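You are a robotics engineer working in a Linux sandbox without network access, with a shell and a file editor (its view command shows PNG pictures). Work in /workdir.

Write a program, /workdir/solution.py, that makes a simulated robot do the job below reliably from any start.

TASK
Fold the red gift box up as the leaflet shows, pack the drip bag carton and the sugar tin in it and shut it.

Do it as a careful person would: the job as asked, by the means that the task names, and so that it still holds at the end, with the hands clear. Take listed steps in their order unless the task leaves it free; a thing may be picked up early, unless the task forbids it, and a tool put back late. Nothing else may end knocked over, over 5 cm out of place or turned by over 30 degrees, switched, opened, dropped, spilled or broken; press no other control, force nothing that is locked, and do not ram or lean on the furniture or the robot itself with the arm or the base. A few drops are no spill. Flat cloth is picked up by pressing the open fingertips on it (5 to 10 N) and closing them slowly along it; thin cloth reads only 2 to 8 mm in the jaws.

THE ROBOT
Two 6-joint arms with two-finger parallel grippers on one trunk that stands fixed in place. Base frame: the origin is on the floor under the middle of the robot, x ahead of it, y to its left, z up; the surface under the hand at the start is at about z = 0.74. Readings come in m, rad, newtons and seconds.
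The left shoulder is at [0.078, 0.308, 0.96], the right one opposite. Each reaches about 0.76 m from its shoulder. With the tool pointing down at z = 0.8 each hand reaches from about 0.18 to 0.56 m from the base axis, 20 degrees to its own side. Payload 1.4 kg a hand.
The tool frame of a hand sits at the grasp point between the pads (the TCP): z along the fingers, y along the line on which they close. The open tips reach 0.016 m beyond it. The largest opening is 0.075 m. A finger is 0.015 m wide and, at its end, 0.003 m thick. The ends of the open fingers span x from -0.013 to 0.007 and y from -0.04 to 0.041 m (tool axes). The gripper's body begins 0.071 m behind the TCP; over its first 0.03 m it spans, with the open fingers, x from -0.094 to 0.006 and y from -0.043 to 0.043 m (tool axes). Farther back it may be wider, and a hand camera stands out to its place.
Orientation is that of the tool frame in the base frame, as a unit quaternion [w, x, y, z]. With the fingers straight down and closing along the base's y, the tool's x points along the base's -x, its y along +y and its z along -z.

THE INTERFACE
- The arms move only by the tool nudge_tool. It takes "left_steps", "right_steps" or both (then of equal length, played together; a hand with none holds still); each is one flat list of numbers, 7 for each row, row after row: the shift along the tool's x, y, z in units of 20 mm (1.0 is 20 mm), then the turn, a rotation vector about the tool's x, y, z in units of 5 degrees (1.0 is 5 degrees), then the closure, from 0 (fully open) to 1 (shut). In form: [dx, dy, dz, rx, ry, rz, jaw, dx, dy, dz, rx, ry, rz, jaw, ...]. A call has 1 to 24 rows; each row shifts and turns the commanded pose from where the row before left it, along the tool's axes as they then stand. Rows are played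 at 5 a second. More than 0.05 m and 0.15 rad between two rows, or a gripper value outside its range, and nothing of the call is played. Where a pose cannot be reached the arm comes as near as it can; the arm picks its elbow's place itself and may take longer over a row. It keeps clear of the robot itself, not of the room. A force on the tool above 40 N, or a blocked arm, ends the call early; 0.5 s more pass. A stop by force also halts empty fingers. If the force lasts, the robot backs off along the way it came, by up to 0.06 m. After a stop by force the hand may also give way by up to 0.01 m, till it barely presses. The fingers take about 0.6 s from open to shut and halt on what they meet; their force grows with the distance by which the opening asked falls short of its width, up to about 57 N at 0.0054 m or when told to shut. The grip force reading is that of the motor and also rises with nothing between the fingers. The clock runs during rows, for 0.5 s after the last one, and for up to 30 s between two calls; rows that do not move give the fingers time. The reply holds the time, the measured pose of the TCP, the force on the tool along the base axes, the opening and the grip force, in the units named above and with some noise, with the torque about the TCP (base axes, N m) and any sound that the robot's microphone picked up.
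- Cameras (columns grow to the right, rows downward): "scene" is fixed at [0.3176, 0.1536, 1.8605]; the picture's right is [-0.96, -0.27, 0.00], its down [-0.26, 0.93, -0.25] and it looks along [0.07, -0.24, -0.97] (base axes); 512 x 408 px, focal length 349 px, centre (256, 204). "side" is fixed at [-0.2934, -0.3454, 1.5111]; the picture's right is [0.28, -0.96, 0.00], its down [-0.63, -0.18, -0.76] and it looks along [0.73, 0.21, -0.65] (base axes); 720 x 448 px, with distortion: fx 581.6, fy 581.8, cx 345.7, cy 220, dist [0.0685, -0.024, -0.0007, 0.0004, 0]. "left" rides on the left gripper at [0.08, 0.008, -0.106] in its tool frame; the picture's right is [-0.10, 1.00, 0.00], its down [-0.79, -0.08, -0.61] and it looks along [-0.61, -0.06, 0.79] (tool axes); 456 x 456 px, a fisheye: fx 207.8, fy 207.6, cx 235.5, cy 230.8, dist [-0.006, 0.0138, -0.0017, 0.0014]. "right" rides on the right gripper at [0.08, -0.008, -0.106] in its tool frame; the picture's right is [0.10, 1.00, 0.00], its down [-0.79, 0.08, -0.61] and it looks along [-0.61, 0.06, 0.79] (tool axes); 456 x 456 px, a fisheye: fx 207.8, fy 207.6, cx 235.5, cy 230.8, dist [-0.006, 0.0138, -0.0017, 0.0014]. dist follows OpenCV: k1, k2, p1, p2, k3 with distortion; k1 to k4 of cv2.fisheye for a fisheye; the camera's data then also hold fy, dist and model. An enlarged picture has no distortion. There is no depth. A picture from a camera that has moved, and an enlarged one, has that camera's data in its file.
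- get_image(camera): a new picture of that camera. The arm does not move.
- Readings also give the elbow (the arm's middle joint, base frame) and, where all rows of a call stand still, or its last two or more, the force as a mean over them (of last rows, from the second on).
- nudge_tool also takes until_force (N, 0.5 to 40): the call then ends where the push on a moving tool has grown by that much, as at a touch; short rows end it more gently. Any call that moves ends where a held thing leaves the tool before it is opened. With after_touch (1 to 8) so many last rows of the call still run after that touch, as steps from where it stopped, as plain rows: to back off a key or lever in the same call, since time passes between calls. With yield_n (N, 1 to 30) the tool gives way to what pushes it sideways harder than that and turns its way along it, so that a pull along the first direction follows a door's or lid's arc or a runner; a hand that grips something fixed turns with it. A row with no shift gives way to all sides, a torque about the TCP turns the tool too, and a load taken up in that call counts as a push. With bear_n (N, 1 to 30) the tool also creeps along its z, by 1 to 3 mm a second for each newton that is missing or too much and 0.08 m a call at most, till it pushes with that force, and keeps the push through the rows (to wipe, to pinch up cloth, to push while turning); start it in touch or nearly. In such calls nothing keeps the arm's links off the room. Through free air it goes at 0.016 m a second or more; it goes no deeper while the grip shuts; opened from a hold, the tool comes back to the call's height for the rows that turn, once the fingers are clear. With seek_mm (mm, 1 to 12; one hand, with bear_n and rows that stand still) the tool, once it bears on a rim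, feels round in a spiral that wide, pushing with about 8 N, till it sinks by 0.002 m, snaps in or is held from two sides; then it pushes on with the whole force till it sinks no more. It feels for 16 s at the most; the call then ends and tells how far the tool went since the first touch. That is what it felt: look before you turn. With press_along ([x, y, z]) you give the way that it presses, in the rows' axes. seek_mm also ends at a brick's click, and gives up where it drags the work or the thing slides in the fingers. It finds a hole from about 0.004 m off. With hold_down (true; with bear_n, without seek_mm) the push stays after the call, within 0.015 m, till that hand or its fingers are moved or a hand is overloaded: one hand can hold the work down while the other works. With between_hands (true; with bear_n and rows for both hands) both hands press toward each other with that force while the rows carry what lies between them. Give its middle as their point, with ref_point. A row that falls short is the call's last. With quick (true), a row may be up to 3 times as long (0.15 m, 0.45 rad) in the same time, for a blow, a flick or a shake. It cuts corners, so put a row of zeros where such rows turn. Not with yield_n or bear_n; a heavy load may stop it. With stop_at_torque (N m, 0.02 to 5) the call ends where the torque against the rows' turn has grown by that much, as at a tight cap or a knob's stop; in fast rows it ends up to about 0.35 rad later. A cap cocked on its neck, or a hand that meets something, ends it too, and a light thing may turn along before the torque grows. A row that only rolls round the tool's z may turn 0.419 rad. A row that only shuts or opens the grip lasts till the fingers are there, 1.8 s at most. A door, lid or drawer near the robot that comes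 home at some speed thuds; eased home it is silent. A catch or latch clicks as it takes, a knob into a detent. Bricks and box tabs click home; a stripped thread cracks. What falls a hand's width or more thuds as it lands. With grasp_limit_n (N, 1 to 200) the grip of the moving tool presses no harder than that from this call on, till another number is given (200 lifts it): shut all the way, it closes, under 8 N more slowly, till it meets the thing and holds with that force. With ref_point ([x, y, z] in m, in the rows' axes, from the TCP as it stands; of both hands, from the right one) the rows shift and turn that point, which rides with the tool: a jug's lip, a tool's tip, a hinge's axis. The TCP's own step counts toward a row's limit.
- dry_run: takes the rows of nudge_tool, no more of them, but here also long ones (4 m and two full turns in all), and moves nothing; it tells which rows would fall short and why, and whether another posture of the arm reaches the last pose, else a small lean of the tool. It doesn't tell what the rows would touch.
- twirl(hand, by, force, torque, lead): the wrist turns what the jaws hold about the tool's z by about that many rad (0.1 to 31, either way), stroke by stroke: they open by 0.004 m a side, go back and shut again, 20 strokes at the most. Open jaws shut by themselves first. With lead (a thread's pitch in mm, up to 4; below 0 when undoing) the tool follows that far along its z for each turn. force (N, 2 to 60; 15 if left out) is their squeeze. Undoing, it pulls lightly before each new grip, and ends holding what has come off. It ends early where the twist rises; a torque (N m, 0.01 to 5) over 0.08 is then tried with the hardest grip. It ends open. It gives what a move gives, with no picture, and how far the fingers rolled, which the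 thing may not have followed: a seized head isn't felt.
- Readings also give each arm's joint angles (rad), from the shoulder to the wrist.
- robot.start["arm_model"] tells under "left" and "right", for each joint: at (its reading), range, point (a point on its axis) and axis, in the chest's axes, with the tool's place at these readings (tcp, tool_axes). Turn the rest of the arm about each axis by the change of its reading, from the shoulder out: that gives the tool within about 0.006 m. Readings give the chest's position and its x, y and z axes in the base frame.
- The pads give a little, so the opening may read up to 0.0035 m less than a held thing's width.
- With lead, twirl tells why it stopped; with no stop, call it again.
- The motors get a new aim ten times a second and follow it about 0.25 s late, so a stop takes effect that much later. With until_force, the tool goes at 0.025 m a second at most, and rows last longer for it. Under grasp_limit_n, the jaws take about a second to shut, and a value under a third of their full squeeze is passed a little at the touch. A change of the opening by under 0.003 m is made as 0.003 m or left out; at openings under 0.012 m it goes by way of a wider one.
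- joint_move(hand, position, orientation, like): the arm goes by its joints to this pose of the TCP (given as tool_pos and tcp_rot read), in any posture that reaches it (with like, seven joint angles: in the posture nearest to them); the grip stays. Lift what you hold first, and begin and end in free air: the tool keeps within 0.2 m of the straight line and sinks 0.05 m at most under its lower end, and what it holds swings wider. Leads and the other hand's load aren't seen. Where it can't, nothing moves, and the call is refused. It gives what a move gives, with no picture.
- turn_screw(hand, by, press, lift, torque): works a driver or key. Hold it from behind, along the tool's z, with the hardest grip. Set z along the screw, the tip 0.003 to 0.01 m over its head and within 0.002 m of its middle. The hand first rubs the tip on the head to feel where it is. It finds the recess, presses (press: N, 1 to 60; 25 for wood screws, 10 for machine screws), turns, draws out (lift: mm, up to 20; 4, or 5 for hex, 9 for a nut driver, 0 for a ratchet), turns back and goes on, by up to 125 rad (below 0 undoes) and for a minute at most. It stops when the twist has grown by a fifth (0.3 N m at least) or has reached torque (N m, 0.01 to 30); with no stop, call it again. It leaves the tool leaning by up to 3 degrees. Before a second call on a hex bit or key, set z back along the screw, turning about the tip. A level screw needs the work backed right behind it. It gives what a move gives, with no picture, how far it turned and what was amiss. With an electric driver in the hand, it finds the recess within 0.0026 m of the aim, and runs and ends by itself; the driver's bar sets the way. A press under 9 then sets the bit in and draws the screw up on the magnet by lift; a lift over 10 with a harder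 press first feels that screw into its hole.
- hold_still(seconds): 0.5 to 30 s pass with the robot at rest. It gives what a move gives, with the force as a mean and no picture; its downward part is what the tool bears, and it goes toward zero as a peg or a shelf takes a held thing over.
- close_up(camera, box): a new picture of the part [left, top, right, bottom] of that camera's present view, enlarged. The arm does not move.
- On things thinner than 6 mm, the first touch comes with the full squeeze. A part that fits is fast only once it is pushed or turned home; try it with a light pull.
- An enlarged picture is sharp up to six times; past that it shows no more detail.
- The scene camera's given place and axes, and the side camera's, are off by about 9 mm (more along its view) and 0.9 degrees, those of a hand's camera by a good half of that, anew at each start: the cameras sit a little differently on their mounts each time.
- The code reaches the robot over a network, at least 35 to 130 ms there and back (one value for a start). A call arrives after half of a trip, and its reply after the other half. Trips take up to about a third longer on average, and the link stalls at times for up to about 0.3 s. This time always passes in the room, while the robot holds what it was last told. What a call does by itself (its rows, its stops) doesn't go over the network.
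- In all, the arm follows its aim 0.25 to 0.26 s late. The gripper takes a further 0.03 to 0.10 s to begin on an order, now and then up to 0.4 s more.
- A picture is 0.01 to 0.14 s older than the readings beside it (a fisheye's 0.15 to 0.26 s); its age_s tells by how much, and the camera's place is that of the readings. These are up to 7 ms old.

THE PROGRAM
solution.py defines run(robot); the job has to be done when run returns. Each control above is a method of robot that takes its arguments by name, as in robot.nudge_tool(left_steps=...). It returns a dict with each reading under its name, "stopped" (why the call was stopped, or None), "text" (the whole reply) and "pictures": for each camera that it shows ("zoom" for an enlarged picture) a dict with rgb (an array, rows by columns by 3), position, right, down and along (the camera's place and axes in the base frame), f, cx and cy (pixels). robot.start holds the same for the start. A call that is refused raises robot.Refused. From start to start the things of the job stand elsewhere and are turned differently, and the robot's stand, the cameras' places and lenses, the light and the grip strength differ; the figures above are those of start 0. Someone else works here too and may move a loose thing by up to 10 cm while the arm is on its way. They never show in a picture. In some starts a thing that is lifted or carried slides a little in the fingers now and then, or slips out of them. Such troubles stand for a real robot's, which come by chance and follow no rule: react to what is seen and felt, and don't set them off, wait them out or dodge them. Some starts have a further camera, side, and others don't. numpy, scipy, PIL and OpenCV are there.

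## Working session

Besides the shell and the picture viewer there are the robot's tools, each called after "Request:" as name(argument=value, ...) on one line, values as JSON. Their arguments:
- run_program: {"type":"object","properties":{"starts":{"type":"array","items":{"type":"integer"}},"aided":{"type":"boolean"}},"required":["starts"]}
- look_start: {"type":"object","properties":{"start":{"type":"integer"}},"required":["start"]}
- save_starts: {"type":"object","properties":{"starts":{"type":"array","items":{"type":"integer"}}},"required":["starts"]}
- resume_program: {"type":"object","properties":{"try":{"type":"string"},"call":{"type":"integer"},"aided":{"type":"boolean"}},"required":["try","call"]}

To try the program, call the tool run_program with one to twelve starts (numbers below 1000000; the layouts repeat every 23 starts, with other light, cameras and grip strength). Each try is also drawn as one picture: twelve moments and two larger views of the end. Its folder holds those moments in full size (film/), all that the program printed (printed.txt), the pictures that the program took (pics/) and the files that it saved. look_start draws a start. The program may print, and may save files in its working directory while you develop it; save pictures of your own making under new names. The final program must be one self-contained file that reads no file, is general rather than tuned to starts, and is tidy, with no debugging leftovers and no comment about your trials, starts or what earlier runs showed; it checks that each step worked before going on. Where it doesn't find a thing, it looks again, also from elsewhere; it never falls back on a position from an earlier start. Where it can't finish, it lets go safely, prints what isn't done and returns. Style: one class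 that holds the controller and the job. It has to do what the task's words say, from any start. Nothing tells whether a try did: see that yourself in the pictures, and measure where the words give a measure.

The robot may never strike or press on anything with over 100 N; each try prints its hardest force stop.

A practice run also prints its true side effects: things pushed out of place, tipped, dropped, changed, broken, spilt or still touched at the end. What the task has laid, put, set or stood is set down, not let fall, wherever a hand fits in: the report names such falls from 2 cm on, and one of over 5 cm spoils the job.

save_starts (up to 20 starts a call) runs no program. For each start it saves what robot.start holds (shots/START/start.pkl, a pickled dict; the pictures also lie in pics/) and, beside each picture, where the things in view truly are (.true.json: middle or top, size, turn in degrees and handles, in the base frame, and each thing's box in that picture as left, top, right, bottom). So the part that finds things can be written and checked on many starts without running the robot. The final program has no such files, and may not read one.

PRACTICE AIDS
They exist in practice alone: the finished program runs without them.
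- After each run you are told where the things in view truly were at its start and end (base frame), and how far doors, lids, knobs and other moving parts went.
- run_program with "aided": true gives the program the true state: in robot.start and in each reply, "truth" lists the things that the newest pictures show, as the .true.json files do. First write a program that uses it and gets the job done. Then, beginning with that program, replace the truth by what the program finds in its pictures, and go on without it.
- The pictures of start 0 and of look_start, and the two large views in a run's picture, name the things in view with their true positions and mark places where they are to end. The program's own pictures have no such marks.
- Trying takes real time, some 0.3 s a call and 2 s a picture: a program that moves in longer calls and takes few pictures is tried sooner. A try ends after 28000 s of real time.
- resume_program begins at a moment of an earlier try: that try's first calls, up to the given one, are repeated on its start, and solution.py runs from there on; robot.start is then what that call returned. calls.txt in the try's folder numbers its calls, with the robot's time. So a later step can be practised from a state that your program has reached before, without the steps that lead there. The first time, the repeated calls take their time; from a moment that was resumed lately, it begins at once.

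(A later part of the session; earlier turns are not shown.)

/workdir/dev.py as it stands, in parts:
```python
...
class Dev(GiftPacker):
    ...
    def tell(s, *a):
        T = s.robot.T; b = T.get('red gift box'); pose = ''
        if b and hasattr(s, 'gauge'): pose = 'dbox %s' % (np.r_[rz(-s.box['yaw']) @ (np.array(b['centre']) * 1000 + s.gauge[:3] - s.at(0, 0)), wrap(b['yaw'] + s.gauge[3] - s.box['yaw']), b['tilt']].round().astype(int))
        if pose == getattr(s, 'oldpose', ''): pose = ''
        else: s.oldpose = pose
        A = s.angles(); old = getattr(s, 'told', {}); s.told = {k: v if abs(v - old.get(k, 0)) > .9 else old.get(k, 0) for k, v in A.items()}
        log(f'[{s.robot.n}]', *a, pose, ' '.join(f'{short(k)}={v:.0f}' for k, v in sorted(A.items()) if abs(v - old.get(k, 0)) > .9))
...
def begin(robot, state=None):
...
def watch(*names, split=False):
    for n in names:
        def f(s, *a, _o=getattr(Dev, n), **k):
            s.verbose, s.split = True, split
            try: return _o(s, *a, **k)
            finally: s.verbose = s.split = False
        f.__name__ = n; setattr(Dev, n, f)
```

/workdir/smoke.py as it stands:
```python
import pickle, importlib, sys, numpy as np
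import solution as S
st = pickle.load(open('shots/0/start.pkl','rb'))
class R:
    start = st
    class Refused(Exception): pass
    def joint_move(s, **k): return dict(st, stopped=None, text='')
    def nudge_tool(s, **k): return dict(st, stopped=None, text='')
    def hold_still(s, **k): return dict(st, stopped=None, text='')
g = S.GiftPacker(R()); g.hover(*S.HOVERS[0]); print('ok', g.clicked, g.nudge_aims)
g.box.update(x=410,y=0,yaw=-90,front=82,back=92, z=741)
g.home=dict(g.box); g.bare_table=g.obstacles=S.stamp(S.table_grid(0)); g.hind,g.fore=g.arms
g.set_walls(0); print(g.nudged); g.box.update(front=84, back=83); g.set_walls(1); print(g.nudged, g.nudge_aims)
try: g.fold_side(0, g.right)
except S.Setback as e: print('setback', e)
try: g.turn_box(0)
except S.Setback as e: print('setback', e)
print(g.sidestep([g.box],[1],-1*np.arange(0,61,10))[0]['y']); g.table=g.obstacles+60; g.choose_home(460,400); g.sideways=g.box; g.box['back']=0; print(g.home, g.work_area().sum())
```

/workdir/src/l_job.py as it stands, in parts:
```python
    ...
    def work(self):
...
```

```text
truly, parts that move: red gift box right inner wall turns from 90 (shut) to 0 (open) degrees: 0 at the start, 0 to 107.1 on the way, 85.6 at the end; red gift box right back ear turns from 90 (shut) to 0 (open) degrees: 0 at the start, -75.4 to 155.2 on the way, 89.5 at the end; red gift box right wall top turns from 90 (shut) to 0 (open) degrees: 0 at the start, 0 to 98.2 on the way, 93.7 at the end; red gift box right outer wall turns from 90 (shut) to 0 (open) degrees: -0 at the start, -0.1 to 90.4 on the way, 89.5 at the end; red gift box right lid wing turns from 90 (shut) to 0 (open) degrees: 0 at the start, 0 to 157.5 on the way, 92.1 at the end; red gift box right front ear turns from 90 (shut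) to 0 (open) degrees: -0 at the start, -27.9 to 162.9 on the way, 89.5 at the end; red gift box back wall turns from 90 (shut) to 0 (open) degrees: -0 at the start, -0.2 to 160.1 on the way, 91.2 at the end; red gift box lid turns from 90 (shut) to 0 (open) degrees: -0 at the start, -65.9 to 91.3 on the way, 91.3 at the end
The box is folded, packed and shut.

start 176: the program ran to its end; ended at 1527 s after 609 calls; force stops 0; side effects: none; picture: runs/102_start176/film.png
truly, at the start (base frame, m): red gift box middle [0.315, -0.066, 0.744], turned -125.0 degrees; drip bag carton middle [0.386, 0.316, 0.751], turned 177.0 degrees; red gift box inside top [0.318, -0.068, 0.745], turned -125.0 degrees; sugar tin middle [0.406, -0.397, 0.751], turned -25.0 degrees; red gift box right back ear middle [0.316, -0.206, 0.744], turned to 0.0 degrees (shut 90.0, open 0.0); red gift box left front ear middle [0.314, 0.075, 0.744], turned to -0.0 degrees (shut 90.0, open 0.0); red gift box front wall middle [0.247, -0.017, 0.744], turned to 0.0 degrees (shut 90.0, open 0.0); red gift box right lid wing middle [0.39, -0.246, 0.744], turned to 0.0 degrees (shut 90.0, open 0.0); red gift box back wall middle [0.383, -0.114, 0.744], turned to -0.0 degrees (shut 90.0, open 0.0); red gift box lid middle [0.45, -0.162, 0.744], turned to -0.0 degrees (shut 90.0, open 0.0); red gift box right outer wall middle [0.244, -0.166, 0.744], turned to -0.0 degrees (shut 90.0, open 0.0); red gift box left outer wall middle [0.386, 0.035, 0.744], turned to -0.0 degrees (shut 90.0, open 0.0); red gift box right wall top middle [0.225, -0.193, 0.744], turned to 0.0 degrees (shut 90.0, open 0.0); red gift box left wall top middle [0.405, 0.061, 0.744], turned to 0.0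 degrees (shut 90.0, open 0.0); red gift box right inner wall middle [0.206, -0.219, 0.744], turned to 0.0 degrees (shut 90.0, open 0.0); red gift box left inner wall middle [0.424, 0.088, 0.744], turned to 0.0 degrees (shut 90.0, open 0.0)
truly, at the end (base frame, m): red gift box middle [0.407, -0.003, 0.744], turned -92.0 degrees; drip bag carton middle [0.405, -0.002, 0.754], turned 88.0 degrees; red gift box inside top [0.411, -0.004, 0.745], turned -92.0 degrees; sugar tin middle [0.404, -0.001, 0.772], turned 88.0 degrees; leaflet middle [0.668, -0.386, 0.875], turned -107.0 degrees; red gift box right wall top middle [0.404, -0.094, 0.803], turned to 93.6 degrees (shut 90.0, open 0.0); red gift box left wall top middle [0.41, 0.087, 0.803], turned to 93.6 degrees (shut 90.0, open 0.0); red gift box right outer wall middle [0.404, -0.097, 0.774], turned to 89.5 degrees (shut 90.0, open 0.0); red gift box right front ear middle [0.373, -0.092, 0.772], turned to 89.5 degrees (shut 90.0, open 0.0); red gift box left front ear middle [0.38, 0.088, 0.772], turned to 89.5 degrees (shut 90.0, open 0.0); red gift box right inner wall middle [0.404, -0.09, 0.774], turned to 85.7 degrees (shut 90.0, open 0.0); red gift box left outer wall middle [0.41, 0.09, 0.774], turned to 89.5 degrees (shut 90.0, open 0.0); red gift box right lid wing middle [0.405, -0.085, 0.779], turned to 91.5 degrees (shut 90.0, open 0.0); red gift box right back ear middle [0.433, -0.095, 0.772], turned to 89.5 degrees (shut 90.0, open 0.0); red gift box left inner wall middle [0.41, 0.083, 0.774], turned to 85.7 degrees (shut 90.0, open 0.0); red gift box left lid wing middle [0.411, 0.078, 0.779], turned to 92.3 degrees (shut 90.0, open 0.0)
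truly, parts that move: red gift box right back ear turns from 90 (shut) to 0 (open) degrees: 0 at the start, -75.2 to 153.3 on the way, 89.5 at the end; red gift box left front ear turns from 90 (shut) to 0 (open) degrees: -0 at the start, -27.3 to 154.2 on the way, 89.5 at the end; red gift box front wall turns from 90 (shut) to 0 (open) degrees: 0 at the start, 0 to 146.1 on the way, 89.2 at the end; red gift box right lid wing turns from 90 (shut) to 0 (open) degrees: 0 at the start, 0 to 156.7 on the way, 91.5 at the end; red gift box back wall turns from 90 (shut) to 0 (open) degrees: -0 at the start, -0.2 to 160 on the way, 91.2 at the end; red gift box lid turns from 90 (shut) to 0 (open) degrees: -0 at the start, -64.9 to 91.3 on the way, 91.3 at the end; red gift box right outer wall turns from 90 (shut) to 0 (open) degrees: -0 at the start, -0.4 to 90.4 on the way, 89.5 at the end; red gift box left outer wall turns from 90 (shut) to 0 (open) degrees: -0 at the start, -0.2 to 90.4 on the way, 89.5 at the end
The box is folded, packed and shut.

start 179: the program ran to its end; ended at 1712 s after 672 calls; force stops 1, the hardest at 40 N; side effects: none; picture: runs/102_start179/film.png
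truly, at the start (base frame, m): red gift box middle [0.377, 0.013, 0.74], turned -37.0 degrees; drip bag carton middle [0.378, 0.374, 0.747], turned 43.0 degrees; red gift box inside top [0.379, 0.017, 0.741], turned -37.0 degrees; sugar tin middle [0.557, -0.22, 0.747], turned 47.0 degrees; red gift box left back ear middle [0.337, 0.148, 0.74], turned to 0.0 degrees (shut 90.0, open 0.0); red gift box left lid wing middle [0.395, 0.208, 0.74], turned to 0.0 degrees (shut 90.0, open 0.0); red gift box left outer wall middle [0.279, 0.088, 0.74], turned to -0.0 degrees (shut 90.0, open 0.0); red gift box left wall top middle [0.253, 0.108, 0.74], turned to -0.0 degrees (shut 90.0, open 0.0); red gift box back wall middle [0.428, 0.08, 0.74], turned to -0.0 degrees (shut 90.0, open 0.0); red gift box lid middle [0.477, 0.145, 0.74], turned to -0.0 degrees (shut 90.0, open 0.0); red gift box left inner wall middle [0.228, 0.128, 0.74], turned to 0.0 degrees (shut 90.0, open 0.0); red gift box tuck flap middle [0.525, 0.207, 0.74], turned to -0.0 degrees (shut 90.0, open 0.0); red gift box left front ear middle [0.237, 0.017, 0.74], turned to -0.0 degrees (shut 90.0, open 0.0); red gift box right lid wing middle [0.56, 0.082, 0.74], turned to 0.0 degrees (shut 90.0, open 0.0); red gift box front wall middle [0.326, -0.053, 0.74], turned to 0.0 degrees (shut 90.0, open 0.0); red gift box right back ear middle [0.517, 0.01, 0.74], turned to 0.0 degrees (shut 90.0, open 0.0)
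truly, at the end (base frame, m): red gift box middle [0.399, 0.002, 0.74], turned -89.0 degrees; drip bag carton middle [0.397, 0.001, 0.75], turned -88.0 degrees; red gift box inside top [0.403, 0.002, 0.741], turned -89.0 degrees; sugar tin middle [0.399, 0.003, 0.768], turned 90.0 degrees; red gift box left wall top middle [0.398, 0.092, 0.799], turned to 93.1 degrees (shut 90.0, open 0.0); red gift box right wall top middle [0.401, -0.088, 0.799], turned to 93.5 degrees (shut 90.0, open 0.0); red gift box left front ear middle [0.367, 0.092, 0.768], turned to 89.5 degrees (shut 90.0, open 0.0); red gift box left outer wall middle [0.398, 0.096, 0.769], turned to 89.5 degrees (shut 90.0, open 0.0); red gift box right front ear middle [0.37, -0.089, 0.768], turned to 89.5 degrees (shut 90.0, open 0.0); red gift box left inner wall middle [0.398, 0.088, 0.769], turned to 86.2 degrees (shut 90.0, open 0.0); red gift box right outer wall middle [0.401, -0.091, 0.769], turned to 89.5 degrees (shut 90.0, open 0.0); red gift box left lid wing middle [0.399, 0.082, 0.775], turned to 94.6 degrees (shut 90.0, open 0.0); red gift box left back ear middle [0.427, 0.093, 0.767], turned to 89.5 degrees (shut 90.0, open 0.0); red gift box right inner wall middle [0.401, -0.084, 0.769], turned to 85.8 degrees (shut 90.0, open 0.0); red gift box right lid wing middle [0.402, -0.078, 0.775], turned to 94.2 degrees (shut 90.0, open 0.0); red gift box right back ear middle [0.431, -0.088, 0.767], turned to 89.5 degrees (shut 90.0, open 0.0)
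truly, parts that move: red gift box left back ear turns from 90 (shut) to 0 (open) degrees: 0 at the start, -75.8 to 153.4 on the way, 89.5 at the end; red gift box left lid wing turns from 90 (shut) to 0 (open) degrees: 0 at the start, 0 to 161.6 on the way, 94.6 at the end; red gift box left outer wall turns from 90 (shut) to 0 (open) degrees: -0 at the start, -0.1 to 90.4 on the way, 89.5 at the end; red gift box left wall top turns from 90 (shut) to 0 (open) degrees: -0 at the start, -0 to 97.9 on the way, 93.1 at the end; red gift box back wall turns from 90 (shut) to 0 (open) degrees: -0 at the start, -0.2 to 160.2 on the way, 91.2 at the end; red gift box lid turns from 90 (shut) to 0 (open) degrees: -0 at the start, -65.6 to 91.3 on the way, 91.3 at the end; red gift box left inner wall turns from 90 (shut) to 0 (open) degrees: 0 at the start, 0 to 105.4 on the way, 86.2 at the end; red gift box tuck flap turns from 90 (shut) to 0 (open) degrees: -0 at the start, -5.8 to 120.4 on the way, 88.3 at the end
raising the front wall: the fingers did not shut on one panel
The box is folded, packed and shut.

start 180: the program ran to its end; ended at 1598 s after 646 calls; force stops 0; side effects: none; picture: runs/102_start180/film.png
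truly, at the start (base frame, m): red gift box middle [0.477, -0.127, 0.749], turned -102.0 degrees; drip bag carton middle [0.622, 0.164, 0.756], turned 149.0 degrees; red gift box inside top [0.481, -0.128, 0.75], turned -102.0 degrees; sugar tin middle [0.4, -0.504, 0.756], turned 148.0 degrees; red gift box right inner wall middle [0.437, -0.311, 0.749], turned to 0.0 degrees (shut 90.0, open 0.0); red gift box right wall top middle [0.444, -0.279, 0.749], turned to 0.0 degrees (shut 90.0, open 0.0); red gift box right front ear middle [0.373, -0.221, 0.749], turned to -0.0 degrees (shut 90.0, open 0.0); red gift box right outer wall middle [0.451, -0.247, 0.749], turned to -0.0 degrees (shut 90.0, open 0.0); red gift box right back ear middle [0.533, -0.255, 0.749], turned to 0.0 degrees (shut 90.0, open 0.0); red gift box front wall middle [0.395, -0.11, 0.749], turned to 0.0 degrees (shut 90.0, open 0.0); red gift box right lid wing middle [0.617, -0.263, 0.749], turned to 0.0 degrees (shut 90.0, open 0.0); red gift box back wall middle [0.558, -0.144, 0.749], turned to -0.0 degrees (shut 90.0, open 0.0); red gift box lid middle [0.638, -0.161, 0.749], turned to -0.0 degrees (shut 90.0, open 0.0); red gift box left front ear middle [0.42, 0.001, 0.749], turned to -0.0 degrees (shut 90.0, open 0.0); red gift box left outer wall middle [0.502, -0.007, 0.749], turned to -0.0 degrees (shut 90.0, open 0.0); red gift box left back ear middle [0.581, -0.033, 0.749], turned to 0.0 degrees (shut 90.0, open 0.0)
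truly, at the end (base frame, m): red gift box middle [0.42, -0.003, 0.749], turned -92.0 degrees; drip bag carton middle [0.417, -0.001, 0.759], turned 88.0 degrees; red gift box inside top [0.424, -0.003, 0.75], turned -92.0 degrees; sugar tin middle [0.418, 0.0, 0.777], turned -93.0 degrees; red gift box right wall top middle [0.417, -0.093, 0.808], turned to 92.7 degrees (shut 90.0, open 0.0); red gift box left wall top middle [0.423, 0.088, 0.808], turned to 93.7 degrees (shut 90.0, open 0.0); red gift box right front ear middle [0.387, -0.092, 0.777], turned to 89.5 degrees (shut 90.0, open 0.0); red gift box right outer wall middle [0.417, -0.096, 0.779], turned to 89.5 degrees (shut 90.0, open 0.0); red gift box right inner wall middle [0.417, -0.089, 0.778], turned to 86.6 degrees (shut 90.0, open 0.0); red gift box left front ear middle [0.392, 0.088, 0.777], turned to 89.5 degrees (shut 90.0, open 0.0); red gift box right lid wing middle [0.418, -0.083, 0.784], turned to 94.0 degrees (shut 90.0, open 0.0); red gift box left outer wall middle [0.423, 0.091, 0.779], turned to 89.5 degrees (shut 90.0, open 0.0); red gift box right back ear middle [0.447, -0.094, 0.776], turned to 89.5 degrees (shut 90.0, open 0.0); red gift box left inner wall middle [0.423, 0.084, 0.778], turned to 85.6 degrees (shut 90.0, open 0.0); red gift box left lid wing middle [0.423, 0.079, 0.784], turned to 92.0 degrees (shut 90.0, open 0.0); red gift box left back ear middle [0.453, 0.087, 0.776], turned to 89.5 degrees (shut 90.0, open 0.0)
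truly, parts that move: red gift box right inner wall turns from 90 (shut) to 0 (open) degrees: 0 at the start, 0 to 107.9 on the way, 86.6 at the end; red gift box right wall top turns from 90 (shut) to 0 (open) degrees: 0 at the start, 0 to 98.6 on the way, 92.7 at the end; red gift box right front ear turns from 90 (shut) to 0 (open) degrees: -0 at the start, -27.1 to 156.1 on the way, 89.5 at the end; red gift box right outer wall turns from 90 (shut) to 0 (open) degrees: -0 at the start, -0.1 to 90.4 on the way, 89.5 at the end; red gift box right back ear turns from 90 (shut) to 0 (open) degrees: 0 at the start, -75.7 to 151.5 on the way, 89.5 at the end; red gift box front wall turns from 90 (shut) to 0 (open) degrees: 0 at the start, 0 to 146.1 on the way, 89.2 at the end; red gift box right lid wing turns from 90 (shut) to 0 (open) degrees: 0 at the start, -0.6 to 160.9 on the way, 94 at the end; red gift box back wall turns from 90 (shut) to 0 (open) degrees: -0 at the start, -0.2 to 160.2 on the way, 91.2 at the end
packing the drip bag carton: the drip bag carton is not in the fingers
The box is folded, packed and shut.

start 186: the program ran to its end; ended at 1636 s after 661 calls; force stops 0; side effects: none; picture: runs/102_start186/film.png
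truly, at the start (base frame, m): red gift box middle [0.315, 0.004, 0.747], turned -73.0 degrees; drip bag carton middle [0.353, 0.331, 0.754], turned -40.0 degrees; red gift box inside top [0.318, 0.005, 0.748], turned -73.0 degrees; sugar tin middle [0.501, -0.225, 0.754], turned -54.0 degrees; red gift box left outer wall middle [0.278, 0.121, 0.747], turned to -0.0 degrees (shut 90.0, open 0.0); red gift box left wall top middle [0.268, 0.152, 0.747], turned to 0.0 degrees (shut 90.0, open 0.0); red gift box left back ear middle [0.359, 0.137, 0.747], turned to 0.0 degrees (shut 90.0, open 0.0); red gift box left inner wall middle [0.258, 0.183, 0.747], turned to 0.0 degrees (shut 90.0, open 0.0); red gift box left front ear middle [0.202, 0.088, 0.747], turned to -0.0 degrees (shut 90.0, open 0.0); red gift box back wall middle [0.394, 0.029, 0.747], turned to -0.0 degrees (shut 90.0, open 0.0); red gift box left lid wing middle [0.442, 0.152, 0.747], turned to 0.0 degrees (shut 90.0, open 0.0); red gift box front wall middle [0.235, -0.021, 0.747], turned to 0.0 degrees (shut 90.0, open 0.0); red gift box lid middle [0.472, 0.053, 0.747], turned to -0.0 degrees (shut 90.0, open 0.0); red gift box right back ear middle [0.427, -0.08, 0.747], turned to 0.0 degrees (shut 90.0, open 0.0); red gift box right outer wall middle [0.351, -0.114, 0.747], turned to -0.0 degrees (shut 90.0, open 0.0); red gift box tuck flap middle [0.547, 0.077, 0.747], turned to -0.0 degrees (shut 90.0, open 0.0)
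truly, at the end (base frame, m): red gift box middle [0.408, 0.004, 0.747], turned -89.0 degrees; drip bag carton middle [0.405, 0.001, 0.757], turned -90.0 degrees; red gift box inside top [0.412, 0.004, 0.748], turned -89.0 degrees; sugar tin middle [0.406, 0.005, 0.775], turned 91.0 degrees; red gift box right wall top middle [0.409, -0.086, 0.806], turned to 93.6 degrees (shut 90.0, open 0.0); red gift box left wall top middle [0.406, 0.094, 0.806], turned to 92.8 degrees (shut 90.0, open 0.0); red gift box right front ear middle [0.379, -0.086, 0.775], turned to 89.5 degrees (shut 90.0, open 0.0); red gift box right outer wall middle [0.41, -0.089, 0.777], turned to 89.5 degrees (shut 90.0, open 0.0); red gift box right inner wall middle [0.409, -0.082, 0.776], turned to 85.7 degrees (shut 90.0, open 0.0); red gift box left front ear middle [0.375, 0.094, 0.775], turned to 89.5 degrees (shut 90.0, open 0.0); red gift box left outer wall middle [0.406, 0.098, 0.777], turned to 89.5 degrees (shut 90.0, open 0.0); red gift box right lid wing middle [0.41, -0.077, 0.782], turned to 93.3 degrees (shut 90.0, open 0.0); red gift box right back ear middle [0.439, -0.085, 0.774], turned to 89.5 degrees (shut 90.0, open 0.0); red gift box left inner wall middle [0.406, 0.091, 0.776], turned to 86.5 degrees (shut 90.0, open 0.0); red gift box left lid wing middle [0.407, 0.085, 0.782], turned to 94.4 degrees (shut 90.0, open 0.0); red gift box left back ear middle [0.436, 0.095, 0.774], turned to 89.5 degrees (shut 90.0, open 0.0)
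truly, parts that move: red gift box left outer wall turns from 90 (shut) to 0 (open) degrees: -0 at the start, -0.3 to 90.5 on the way, 89.5 at the end; red gift box left wall top turns from 90 (shut) to 0 (open) degrees: 0 at the start, 0 to 94.2 on the way, 92.8 at the end; red gift box left back ear turns from 90 (shut) to 0 (open) degrees: 0 at the start, -75.8 to 164.8 on the way, 89.5 at the end; red gift box left inner wall turns from 90 (shut) to 0 (open) degrees: 0 at the start, 0 to 136.8 on the way, 86.5 at the end; red gift box left front ear turns from 90 (shut) to 0 (open) degrees: -0 at the start, -27.9 to 155.5 on the way, 89.5 at the end; red gift box back wall turns from 90 (shut) to 0 (open) degrees: -0 at the start, -0.2 to 160.2 on the way, 91.2 at the end; red gift box left lid wing turns from 90 (shut) to 0 (open) degrees: 0 at the start, 0 to 161.5 on the way, 94.4 at the end; red gift box front wall turns from 90 (shut) to 0 (open) degrees: 0 at the start, 0 to 146.8 on the way, 89.2 at the end
The box is folded, packed and shut.
```

```bash
cd /workdir && cp -r src old/src_102 && cp solution.py old/solution_102.py; cat src/k_lid.py; ls runs/102_start164/pics | tail -40 | tr '\n' ' '; ls runs/102_start164/film
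```

```text
    # ------------------------------------------------------------ the lid

    def on_tuck(self, arm, lid, tuck=0., opening=0, away=0., press=0., step=12):
        """A waypoint that has the tuck flap between the fingers, from this arm's side."""
        placed = frames({**self.box, 'lid': lid, 'tuck': tuck})
        R, t = placed['tuck']
        camera, slope = 90 + 90 * arm.sign, self.box['back'] + lid + tuck
        twist = rz(arm.sign * max(0, 108 - slope) * .45)
        turn = rz(self.box['yaw']) @ rx(slope - 90) @ twist @ tool(camera, camera, 63)
        p = R @ [-45 * arm.sign, 238, 0] + t - away * turn[:, 2]
        return way(p, turn, opening, -press * placed['lid'][0][:, 1], step)

    def hold_lid_upright(self, arm):
        """Takes the tuck flap and draws the lid forward by it, while the other hand holds the box down by a corner."""
        other, lid, tuck = self.other(arm), self.box['lid'], self.box['tuck']
        self.hold_down(other, self.beside(other, 91, -26, 62), self.sided(other, -152, -62, 42), (0, 0, -14), 110)
        entry = self.on_tuck(arm, lid, tuck)
        self.move(arm, *self.reach(arm, entry.p, entry.R, 65, 150))
        self.move(arm, *[self.on_tuck(arm, angle, tuck, gap) for angle, gap in np.linspace((lid, 65), (18, 20), 6)])
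        self.box['lid'] = 18
        self.pinch(arm)
        self.move(arm, self.on_tuck(arm, 18, tuck, press=7, step=6))

    def let_lid_go(self, arm, lid, tuck):
        self.move(arm, self.on_tuck(arm, lid, tuck, press=2), way(opening=30, rest=4),
                  self.on_tuck(arm, lid, tuck, 30, 130))
        self.box.update(lid=lid, tuck=tuck)

    def fold_wing(self, attempt, arm):
        def turn(a):
            return self.sided(arm, *[np.interp(a, [0, 130], ends) for ends in ((-100, -150), (-10, -70), (63, 63))])

        name = f'{arm.name} wing'
        self.hold_lid_upright(self.other(arm))
        self.stand_by(arm)
        self.move(arm, *self.reach(arm, self.against(name, -35, 45, 170, turn(0)).p, turn(0)))
        self.overfold(arm, name, 34, 170, turn, start=-10, goal=161 + 2 * attempt, force=2.5, dwell=5, increase=.3)
        self.stand_by(arm, 150)
        self.let_lid_go(self.other(arm), 5, self.box['tuck'])

    def fold_tuck(self, attempt):
        """Bends the tuck flap little past square, as its spring is what will hold the lid shut."""
        arm = self.left
        self.hold_lid_upright(arm)
        self.move(arm, *[self.on_tuck(arm, 18 - .42 * tuck, tuck, press=6) for tuck in np.linspace(15, 104, 7)])
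        self.wait(5)
        self.move(arm, self.on_tuck(arm, -15, 80, press=2))
        self.let_lid_go(arm, -3, 56)

    def on_lid(self, name, radius, lid, tuck, tilt, opening, force=(0, 0), away=0.):
        """A waypoint that has the right hand's lower finger on the tuck flap, or its upper finger on the lid."""
        R = rz(self.box['yaw']) @ rx(tilt) @ tool(0, 0, 20)
        panel, t = frames({**self.box, 'back': 91, 'lid': lid, 'tuck': tuck})[name]
        across = R[:, 1] * np.sign(R[2, 1]) * (opening if name == 'tuck' else -opening) / 2
        p = panel @ (PANELS[name].crease + [0, radius, -HALF - away]) + t
        return way(p + across, R, opening, self.along(0, *force), 6)

    def astride(self, lid, *rest):
        """A waypoint with one finger on the tuck flap and the other level with the lid."""
        normal, hinge = self.along(0, -cos(lid + 1), -sin(lid + 1)), self.on_lid('lid', 0, lid, *rest).p
        near, far = [(self.on_lid('tuck', radius, lid, *rest).p - hinge) @ normal for radius in (0, 1)]
        return self.on_lid('tuck', min(36, near / (near - far)), lid, *rest)

    def back_box(self, force):
        behind = self.against('back', 90, 48, 0, self.sided(self.left, -70, 12, 48))
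        self.move(self.left, *self.reach(self.left, behind.p + self.along(0, 12), behind.R, height=150), behind)
        self.settle(self.left)
        self.move(self.left, way(force=self.along(0, -force)))

    def lead_tuck_in(self, start, tuck):
        """One finger steers the tuck flap in behind the front wall, while its fellow brings the lid down.

        A lid that has been down before is limp: it bears no push from above till the flap is in.
        """
        limp, first = start > 30, np.array([start, tuck, np.interp(start, [0, 35, 50], [12, 27, 30])])
        above = self.on_lid('tuck', 36, *first, 42, away=20)
        lowering = np.linspace(first + [0, 8, 0], np.maximum(first - [3, 0, 0], [35, 72, 27]), 6)[1:]
        self.move(self.right, *self.reach(self.right, above.p, above.R, 42, 150), self.on_lid('tuck', 36, *first, 42),
                  *[self.on_lid('tuck', 36, *angles, 42, (0, 0 if limp else -1)) for angles in lowering])
        self.back_box(2.8 if limp else 1)
        self.trace(self.right, *[
            self.astride(max(lid, start - 6), *rest, (ahead, 0 if limp and lid < start + 6 else down))
            for lid, *rest, (ahead, down) in TUCKING])

    def shut_lid(self, attempt):
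        left, right = self.arms
        lid, tuck = self.box['lid'] + self.box['back'] - 91, self.box['tuck']
        if lid > 58 and tuck > 90:
            self.back_box(0)
            above = self.on_lid('lid', 78, lid, tuck, 30, 44, away=15)
            self.move(right, *self.reach(right, above.p, above.R, 44, 150))
        else:
            self.lead_tuck_in(lid, tuck)
        for lid, tilt, force in ((70, 30, 2), (74, 18, 2), (80, 10, 2), (86, 6, 3)):
            self.move(right, self.on_lid('lid', 78, lid, 90, tilt, 44, (0, -force)))
        self.move(left, way(step=4), way(left.p + self.along(0, 15), step=6))
        self.box.update(lid=90, tuck=90)
        if self.felt(right)[2] > right.p[2] + 12:
            raise Setback('the lid does not go down')
        self.move(right, self.on_lid('lid', 78, 89, 90, 5, 44, (0, -12)))
        self.wait(8)
        self.move(right, *self.rise(right, 140))
583_zoom.json 583_zoom.png 584_zoom.json 584_zoom.png 593_zoom.json 593_zoom.png 594_zoom.json 594_zoom.png 595_zoom.json 595_zoom.png 615_zoom.json 615_zoom.png 616_zoom.json 616_zoom.png 617_zoom.json 617_zoom.png 651_zoom.json 651_zoom.png 652_zoom.json 652_zoom.png 653_zoom.json 653_zoom.png 685_zoom.json 685_zoom.png 686_zoom.json 686_zoom.png 687_zoom.json 687_zoom.png 719_zoom.json 719_zoom.png 720_zoom.json 720_zoom.png 721_zoom.json 721_zoom.png 752_zoom.json 752_zoom.png 753_zoom.json 753_zoom.png 754_zoom.json 754_zoom.png 00_0s.png
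01_50s.png
02_105s.png
03_168s.png
04_246s.png
05_390s.png
06_605s.png
07_749s.png
08_933s.png
09_1133s.png
10_1477s.png
11_1740s.png
```

View /workdir/runs/102_start164/film.png

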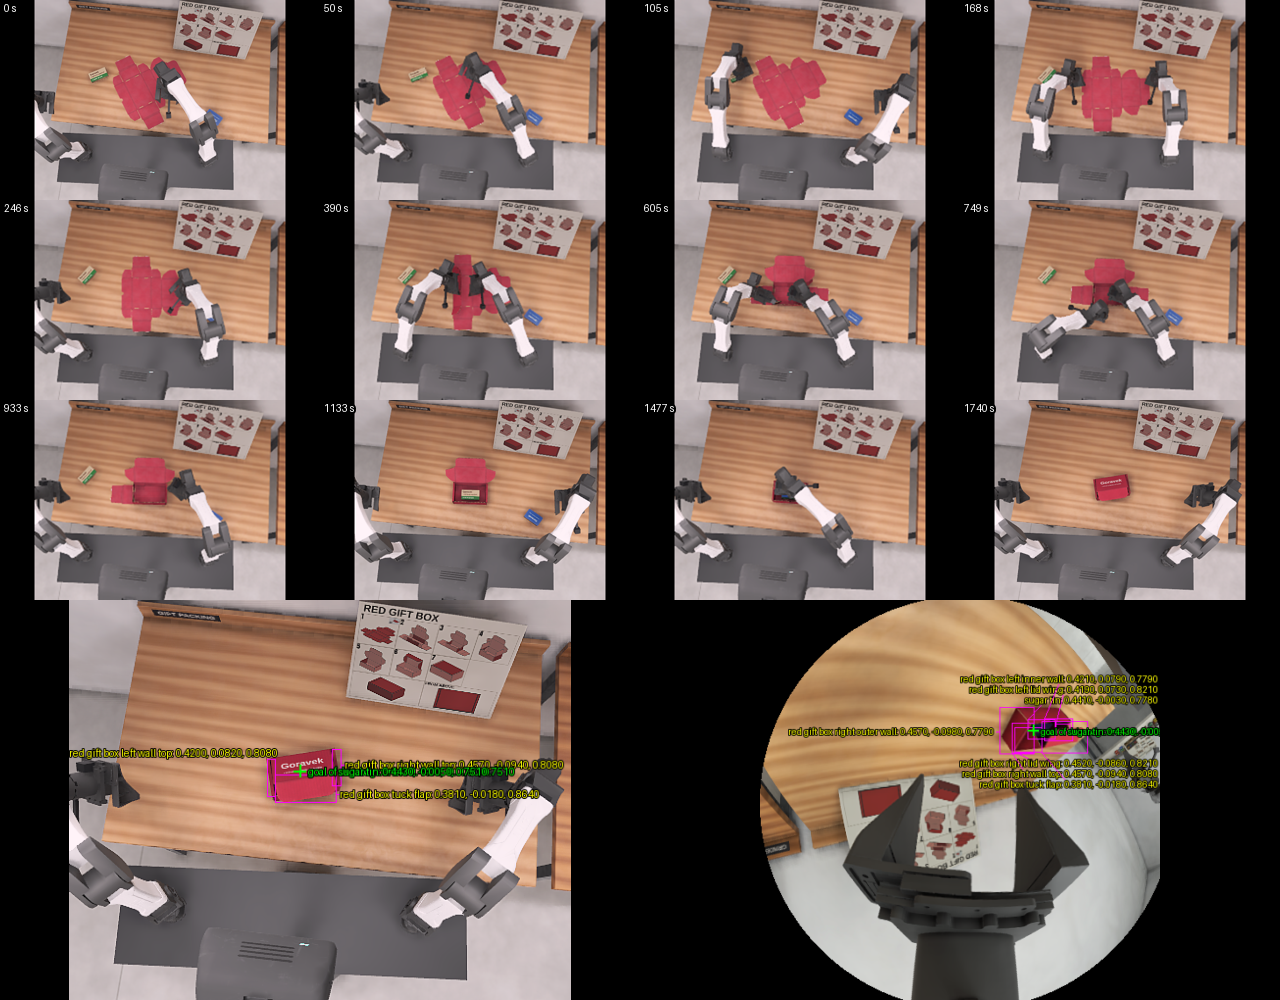

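```bash
cd /workdir && cat > main7.tmp <<'E'
watch('shut_lid')
def main(robot):
    s=begin(robot); s.work(); s.tell('END t=%.0f real %.0f'%(s.reading['t'],time.time()-T0))
E
./mk - < main7.tmp; python smoke.py | tail -1; python - <<'E'
import cv2,numpy as np
rows=[np.hstack([cv2.resize(cv2.imread(f'runs/102_start164/pics/{n+k}_zoom.png'),(280,280)) for n in (615,651,685,719,752)]) for k in range(3)]
cv2.imwrite('v.png',np.vstack(rows))
E
```

```text
{'x': np.float64(400.0), 'y': 0, 'z': 741, 'yaw': -90} 19655.0
```

View /workdir/v.png

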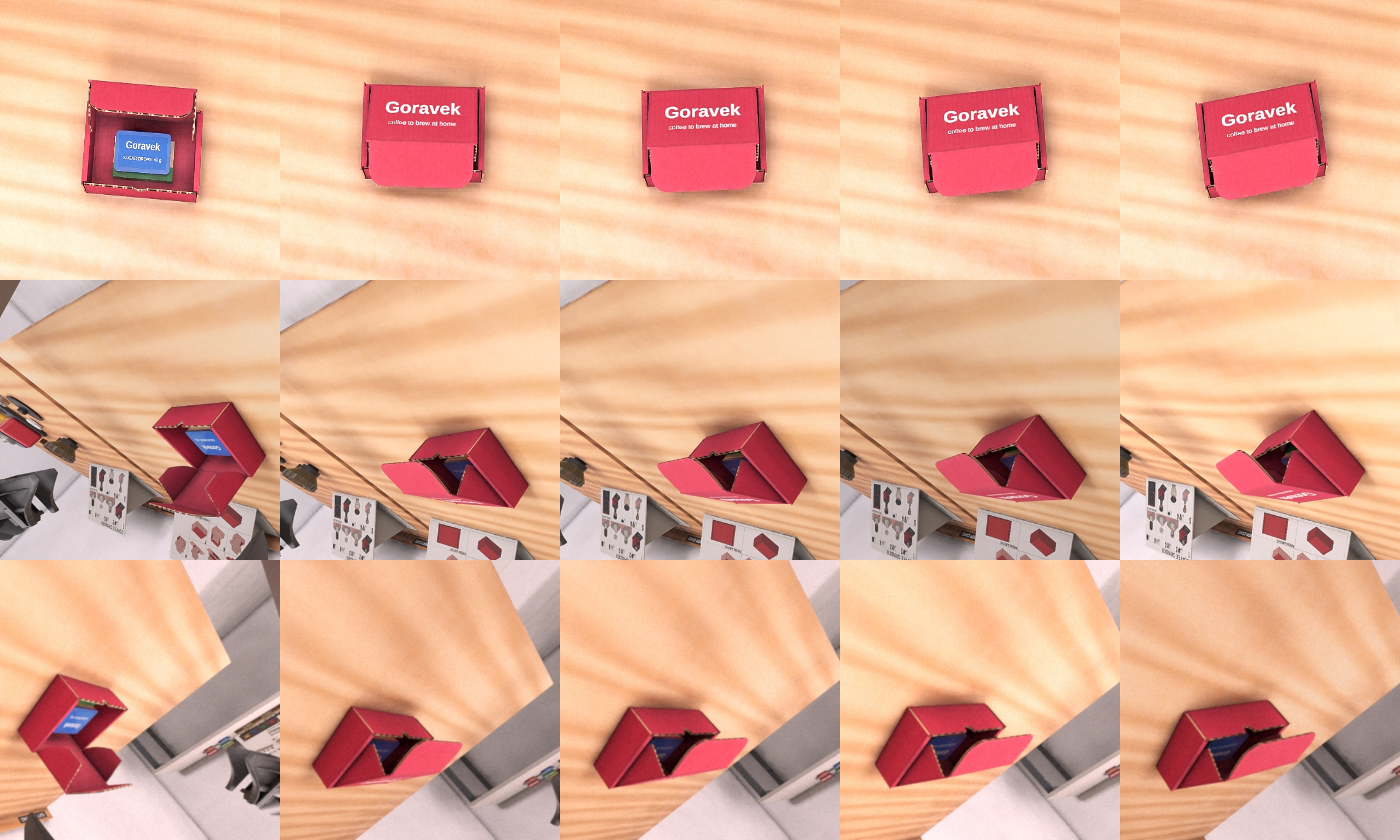

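Request:
run_program(starts=[164,167,179], aided=true)

```text
start 164: the program ran to its end; ended at 1762 s after 690 calls; force stops 0; side effects: none; picture: runs/103_start164/film.png
truly, at the start (base frame, m): red gift box middle [0.42, 0.067, 0.749], turned -150.0 degrees; drip bag carton middle [0.504, 0.302, 0.757], turned -64.0 degrees; red gift box inside top [0.422, 0.063, 0.751], turned -150.0 degrees; sugar tin middle [0.289, -0.351, 0.757], turned 56.0 degrees; red gift box right back ear middle [0.362, -0.061, 0.749], turned to 0.0 degrees (shut 90.0, open 0.0); red gift box right lid wing middle [0.412, -0.129, 0.749], turned to 0.0 degrees (shut 90.0, open 0.0); red gift box right wall top middle [0.284, -0.01, 0.749], turned to 0.0 degrees (shut 90.0, open 0.0); red gift box right inner wall middle [0.256, -0.026, 0.749], turned to 0.0 degrees (shut 90.0, open 0.0); red gift box right outer wall middle [0.313, 0.006, 0.749], turned to -0.0 degrees (shut 90.0, open 0.0); red gift box back wall middle [0.461, -0.006, 0.749], turned to -0.0 degrees (shut 90.0, open 0.0); red gift box lid middle [0.502, -0.077, 0.749], turned to -0.0 degrees (shut 90.0, open 0.0); red gift box right front ear middle [0.281, 0.082, 0.749], turned to -0.0 degrees (shut 90.0, open 0.0); red gift box tuck flap middle [0.54, -0.145, 0.749], turned to -0.0 degrees (shut 90.0, open 0.0); red gift box front wall middle [0.379, 0.139, 0.749], turned to 0.0 degrees (shut 90.0, open 0.0); red gift box left lid wing middle [0.592, -0.026, 0.749], turned to 0.0 degrees (shut 90.0, open 0.0); red gift box left back ear middle [0.559, 0.052, 0.749], turned to 0.0 degrees (shut 90.0, open 0.0)
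truly, at the end (base frame, m): red gift box middle [0.42, -0.002, 0.749], turned -87.0 degrees; drip bag carton middle [0.419, 0.005, 0.76], turned -88.0 degrees; red gift box inside top [0.424, -0.002, 0.751], turned -87.0 degrees; sugar tin middle [0.421, -0.002, 0.778], turned -86.0 degrees; red gift box right wall top middle [0.426, -0.092, 0.808], turned to 93.6 degrees (shut 90.0, open 0.0); red gift box right front ear middle [0.395, -0.094, 0.778], turned to 89.5 degrees (shut 90.0, open 0.0); red gift box right outer wall middle [0.426, -0.096, 0.779], turned to 89.5 degrees (shut 90.0, open 0.0); red gift box right inner wall middle [0.426, -0.089, 0.779], turned to 85.7 degrees (shut 90.0, open 0.0); red gift box left wall top middle [0.415, 0.088, 0.808], turned to 92.6 degrees (shut 90.0, open 0.0); red gift box right lid wing middle [0.426, -0.084, 0.784], turned to 91.0 degrees (shut 90.0, open 0.0); red gift box right back ear middle [0.456, -0.09, 0.777], turned to 89.5 degrees (shut 90.0, open 0.0); red gift box left front ear middle [0.384, 0.086, 0.778], turned to 89.5 degrees (shut 90.0, open 0.0); red gift box left outer wall middle [0.415, 0.091, 0.779], turned to 89.5 degrees (shut 90.0, open 0.0); red gift box left inner wall middle [0.415, 0.084, 0.779], turned to 86.7 degrees (shut 90.0, open 0.0); red gift box left lid wing middle [0.416, 0.079, 0.784], turned to 92.5 degrees (shut 90.0, open 0.0); red gift box left back ear middle [0.445, 0.089, 0.777], turned to 89.5 degrees (shut 90.0, open 0.0)
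truly, parts that move: red gift box right back ear turns from 90 (shut) to 0 (open) degrees: 0 at the start, -75.4 to 151.8 on the way, 89.5 at the end; red gift box right lid wing turns from 90 (shut) to 0 (open) degrees: 0 at the start, 0 to 155.6 on the way, 91 at the end; red gift box right wall top turns from 90 (shut) to 0 (open) degrees: 0 at the start, 0 to 98.6 on the way, 93.6 at the end; red gift box right inner wall turns from 90 (shut) to 0 (open) degrees: 0 at the start, 0 to 106.3 on the way, 85.7 at the end; red gift box right outer wall turns from 90 (shut) to 0 (open) degrees: -0 at the start, -0.1 to 90.4 on the way, 89.5 at the end; red gift box back wall turns from 90 (shut) to 0 (open) degrees: -0 at the start, -0.1 to 160.1 on the way, 91 at the end; red gift box lid turns from 90 (shut) to 0 (open) degrees: -0 at the start, -63.2 to 91.5 on the way, 91.5 at the end; red gift box right front ear turns from 90 (shut) to 0 (open) degrees: -0 at the start, -32.2 to 158.2 on the way, 89.5 at the end
The box is folded, packed and shut.

start 167: the program ran to its end; ended at 1575 s after 612 calls; force stops 0; side effects: none; picture: runs/103_start167/film.png
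truly, at the start (base frame, m): red gift box middle [0.525, -0.054, 0.747], turned 65.0 degrees; drip bag carton middle [0.443, 0.302, 0.755], turned 60.0 degrees; red gift box inside top [0.521, -0.052, 0.749], turned 65.0 degrees; sugar tin middle [0.522, -0.341, 0.755], turned 30.0 degrees; red gift box tuck flap middle [0.304, 0.05, 0.747], turned to -0.0 degrees (shut 90.0, open 0.0); red gift box right lid wing middle [0.419, 0.111, 0.747], turned to 0.0 degrees (shut 90.0, open 0.0); red gift box lid middle [0.375, 0.017, 0.747], turned to -0.0 degrees (shut 90.0, open 0.0); red gift box right back ear middle [0.499, 0.084, 0.747], turned to 0.0 degrees (shut 90.0, open 0.0); red gift box back wall middle [0.449, -0.018, 0.747], turned to -0.0 degrees (shut 90.0, open 0.0); red gift box left lid wing middle [0.33, -0.077, 0.747], turned to 0.0 degrees (shut 90.0, open 0.0); red gift box left back ear middle [0.402, -0.122, 0.747], turned to 0.0 degrees (shut 90.0, open 0.0); red gift box right outer wall middle [0.577, 0.057, 0.747], turned to -0.0 degrees (shut 90.0, open 0.0); red gift box right wall top middle [0.591, 0.087, 0.747], turned to 0.0 degrees (shut 90.0, open 0.0); red gift box right inner wall middle [0.605, 0.116, 0.747], turned to 0.0 degrees (shut 90.0, open 0.0); red gift box left outer wall middle [0.472, -0.165, 0.747], turned to -0.0 degrees (shut 90.0, open 0.0); red gift box left wall top middle [0.458, -0.195, 0.747], turned to 0.0 degrees (shut 90.0, open 0.0)
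truly, at the end (base frame, m): red gift box middle [0.412, -0.003, 0.747], turned -88.0 degrees; drip bag carton middle [0.411, -0.004, 0.758], turned -88.0 degrees; red gift box inside top [0.416, -0.003, 0.749], turned -88.0 degrees; sugar tin middle [0.412, 0.002, 0.776], turned 92.0 degrees; red gift box right wall top middle [0.416, -0.093, 0.806], turned to 93.3 degrees (shut 90.0, open 0.0); red gift box left wall top middle [0.409, 0.087, 0.806], turned to 93.6 degrees (shut 90.0, open 0.0); red gift box right front ear middle [0.385, -0.094, 0.776], turned to 89.5 degrees (shut 90.0, open 0.0); red gift box right outer wall middle [0.416, -0.096, 0.777], turned to 89.5 degrees (shut 90.0, open 0.0); red gift box left outer wall middle [0.409, 0.09, 0.777], turned to 89.5 degrees (shut 90.0, open 0.0); red gift box left front ear middle [0.378, 0.086, 0.776], turned to 89.5 degrees (shut 90.0, open 0.0); red gift box right inner wall middle [0.415, -0.089, 0.777], turned to 86.0 degrees (shut 90.0, open 0.0); red gift box left inner wall middle [0.409, 0.083, 0.777], turned to 85.7 degrees (shut 90.0, open 0.0); red gift box right lid wing middle [0.416, -0.083, 0.782], turned to 95.6 degrees (shut 90.0, open 0.0); red gift box left back ear middle [0.439, 0.088, 0.775], turned to 89.5 degrees (shut 90.0, open 0.0); red gift box left lid wing middle [0.41, 0.076, 0.782], turned to 98.5 degrees (shut 90.0, open 0.0); red gift box right back ear middle [0.445, -0.092, 0.775], turned to 89.5 degrees (shut 90.0, open 0.0)
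truly, parts that move: red gift box tuck flap turns from 90 (shut) to 0 (open) degrees: -0 at the start, -4.8 to 116.2 on the way, 88.2 at the end; red gift box right lid wing turns from 90 (shut) to 0 (open) degrees: 0 at the start, 0 to 163.4 on the way, 95.6 at the end; red gift box lid turns from 90 (shut) to 0 (open) degrees: -0 at the start, -65.5 to 91.3 on the way, 91.3 at the end; red gift box right back ear turns from 90 (shut) to 0 (open) degrees: 0 at the start, -73.1 to 151.5 on the way, 89.5 at the end; red gift box back wall turns from 90 (shut) to 0 (open) degrees: -0 at the start, -0.1 to 159.4 on the way, 91.2 at the end; red gift box left lid wing turns from 90 (shut) to 0 (open) degrees: 0 at the start, -0.3 to 168.2 on the way, 98.5 at the end; red gift box left back ear turns from 90 (shut) to 0 (open) degrees: 0 at the start, -73.1 to 155 on the way, 89.5 at the end; red gift box right outer wall turns from 90 (shut) to 0 (open) degrees: -0 at the start, -0.6 to 90.4 on the way, 89.5 at the end
The box is folded, packed and shut.

start 179: the program ran to its end; ended at 1656 s after 648 calls; force stops 0; side effects: none; picture: runs/103_start179/film.png
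truly, at the start (base frame, m): red gift box middle [0.377, 0.013, 0.74], turned -37.0 degrees; drip bag carton middle [0.378, 0.374, 0.747], turned 43.0 degrees; red gift box inside top [0.379, 0.017, 0.741], turned -37.0 degrees; sugar tin middle [0.557, -0.22, 0.747], turned 47.0 degrees; red gift box left back ear middle [0.337, 0.148, 0.74], turned to 0.0 degrees (shut 90.0, open 0.0); red gift box left lid wing middle [0.395, 0.208, 0.74], turned to 0.0 degrees (shut 90.0, open 0.0); red gift box left outer wall middle [0.279, 0.088, 0.74], turned to -0.0 degrees (shut 90.0, open 0.0); red gift box left wall top middle [0.253, 0.108, 0.74], turned to -0.0 degrees (shut 90.0, open 0.0); red gift box back wall middle [0.428, 0.08, 0.74], turned to -0.0 degrees (shut 90.0, open 0.0); red gift box lid middle [0.477, 0.145, 0.74], turned to -0.0 degrees (shut 90.0, open 0.0); red gift box left inner wall middle [0.228, 0.128, 0.74], turned to 0.0 degrees (shut 90.0, open 0.0); red gift box tuck flap middle [0.525, 0.207, 0.74], turned to -0.0 degrees (shut 90.0, open 0.0); red gift box left front ear middle [0.237, 0.017, 0.74], turned to -0.0 degrees (shut 90.0, open 0.0); red gift box right lid wing middle [0.56, 0.082, 0.74], turned to 0.0 degrees (shut 90.0, open 0.0); red gift box front wall middle [0.326, -0.053, 0.74], turned to 0.0 degrees (shut 90.0, open 0.0); red gift box right back ear middle [0.517, 0.01, 0.74], turned to 0.0 degrees (shut 90.0, open 0.0)
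truly, at the end (base frame, m): red gift box middle [0.426, -0.005, 0.74], turned -88.0 degrees; drip bag carton middle [0.42, -0.01, 0.75], turned -88.0 degrees; red gift box inside top [0.43, -0.005, 0.741], turned -88.0 degrees; sugar tin middle [0.422, 0.0, 0.768], turned 91.0 degrees; red gift box right wall top middle [0.429, -0.095, 0.799], turned to 93.6 degrees (shut 90.0, open 0.0); red gift box left wall top middle [0.422, 0.085, 0.799], turned to 92.9 degrees (shut 90.0, open 0.0); red gift box right front ear middle [0.399, -0.096, 0.768], turned to 89.5 degrees (shut 90.0, open 0.0); red gift box right outer wall middle [0.43, -0.098, 0.769], turned to 89.5 degrees (shut 90.0, open 0.0); red gift box left front ear middle [0.392, 0.084, 0.768], turned to 89.5 degrees (shut 90.0, open 0.0); red gift box left outer wall middle [0.422, 0.089, 0.769], turned to 89.5 degrees (shut 90.0, open 0.0); red gift box right inner wall middle [0.429, -0.091, 0.769], turned to 85.7 degrees (shut 90.0, open 0.0); red gift box right lid wing middle [0.43, -0.083, 0.775], turned to 98.9 degrees (shut 90.0, open 0.0); red gift box left inner wall middle [0.422, 0.082, 0.769], turned to 86.4 degrees (shut 90.0, open 0.0); red gift box left lid wing middle [0.424, 0.077, 0.775], turned to 91.3 degrees (shut 90.0, open 0.0); red gift box right back ear middle [0.459, -0.094, 0.767], turned to 89.5 degrees (shut 90.0, open 0.0); red gift box left back ear middle [0.452, 0.087, 0.767], turned to 89.5 degrees (shut 90.0, open 0.0)
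truly, parts that move: red gift box left back ear turns from 90 (shut) to 0 (open) degrees: 0 at the start, -75.8 to 149.9 on the way, 89.5 at the end; red gift box left lid wing turns from 90 (shut) to 0 (open) degrees: 0 at the start, 0 to 156 on the way, 91.3 at the end; red gift box left outer wall turns from 90 (shut) to 0 (open) degrees: -0 at the start, -0.3 to 90.4 on the way, 89.5 at the end; red gift box left wall top turns from 90 (shut) to 0 (open) degrees: -0 at the start, -0 to 98.3 on the way, 92.9 at the end; red gift box back wall turns from 90 (shut) to 0 (open) degrees: -0 at the start, -0.2 to 160.2 on the way, 91.1 at the end; red gift box lid turns from 90 (shut) to 0 (open) degrees: -0 at the start, -65.8 to 91.4 on the way, 91.4 at the end; red gift box left inner wall turns from 90 (shut) to 0 (open) degrees: 0 at the start, 0 to 108.3 on the way, 86.4 at the end; red gift box tuck flap turns from 90 (shut) to 0 (open) degrees: -0 at the start, -5.1 to 116.2 on the way, 88.1 at the end
The box is folded, packed and shut.
```

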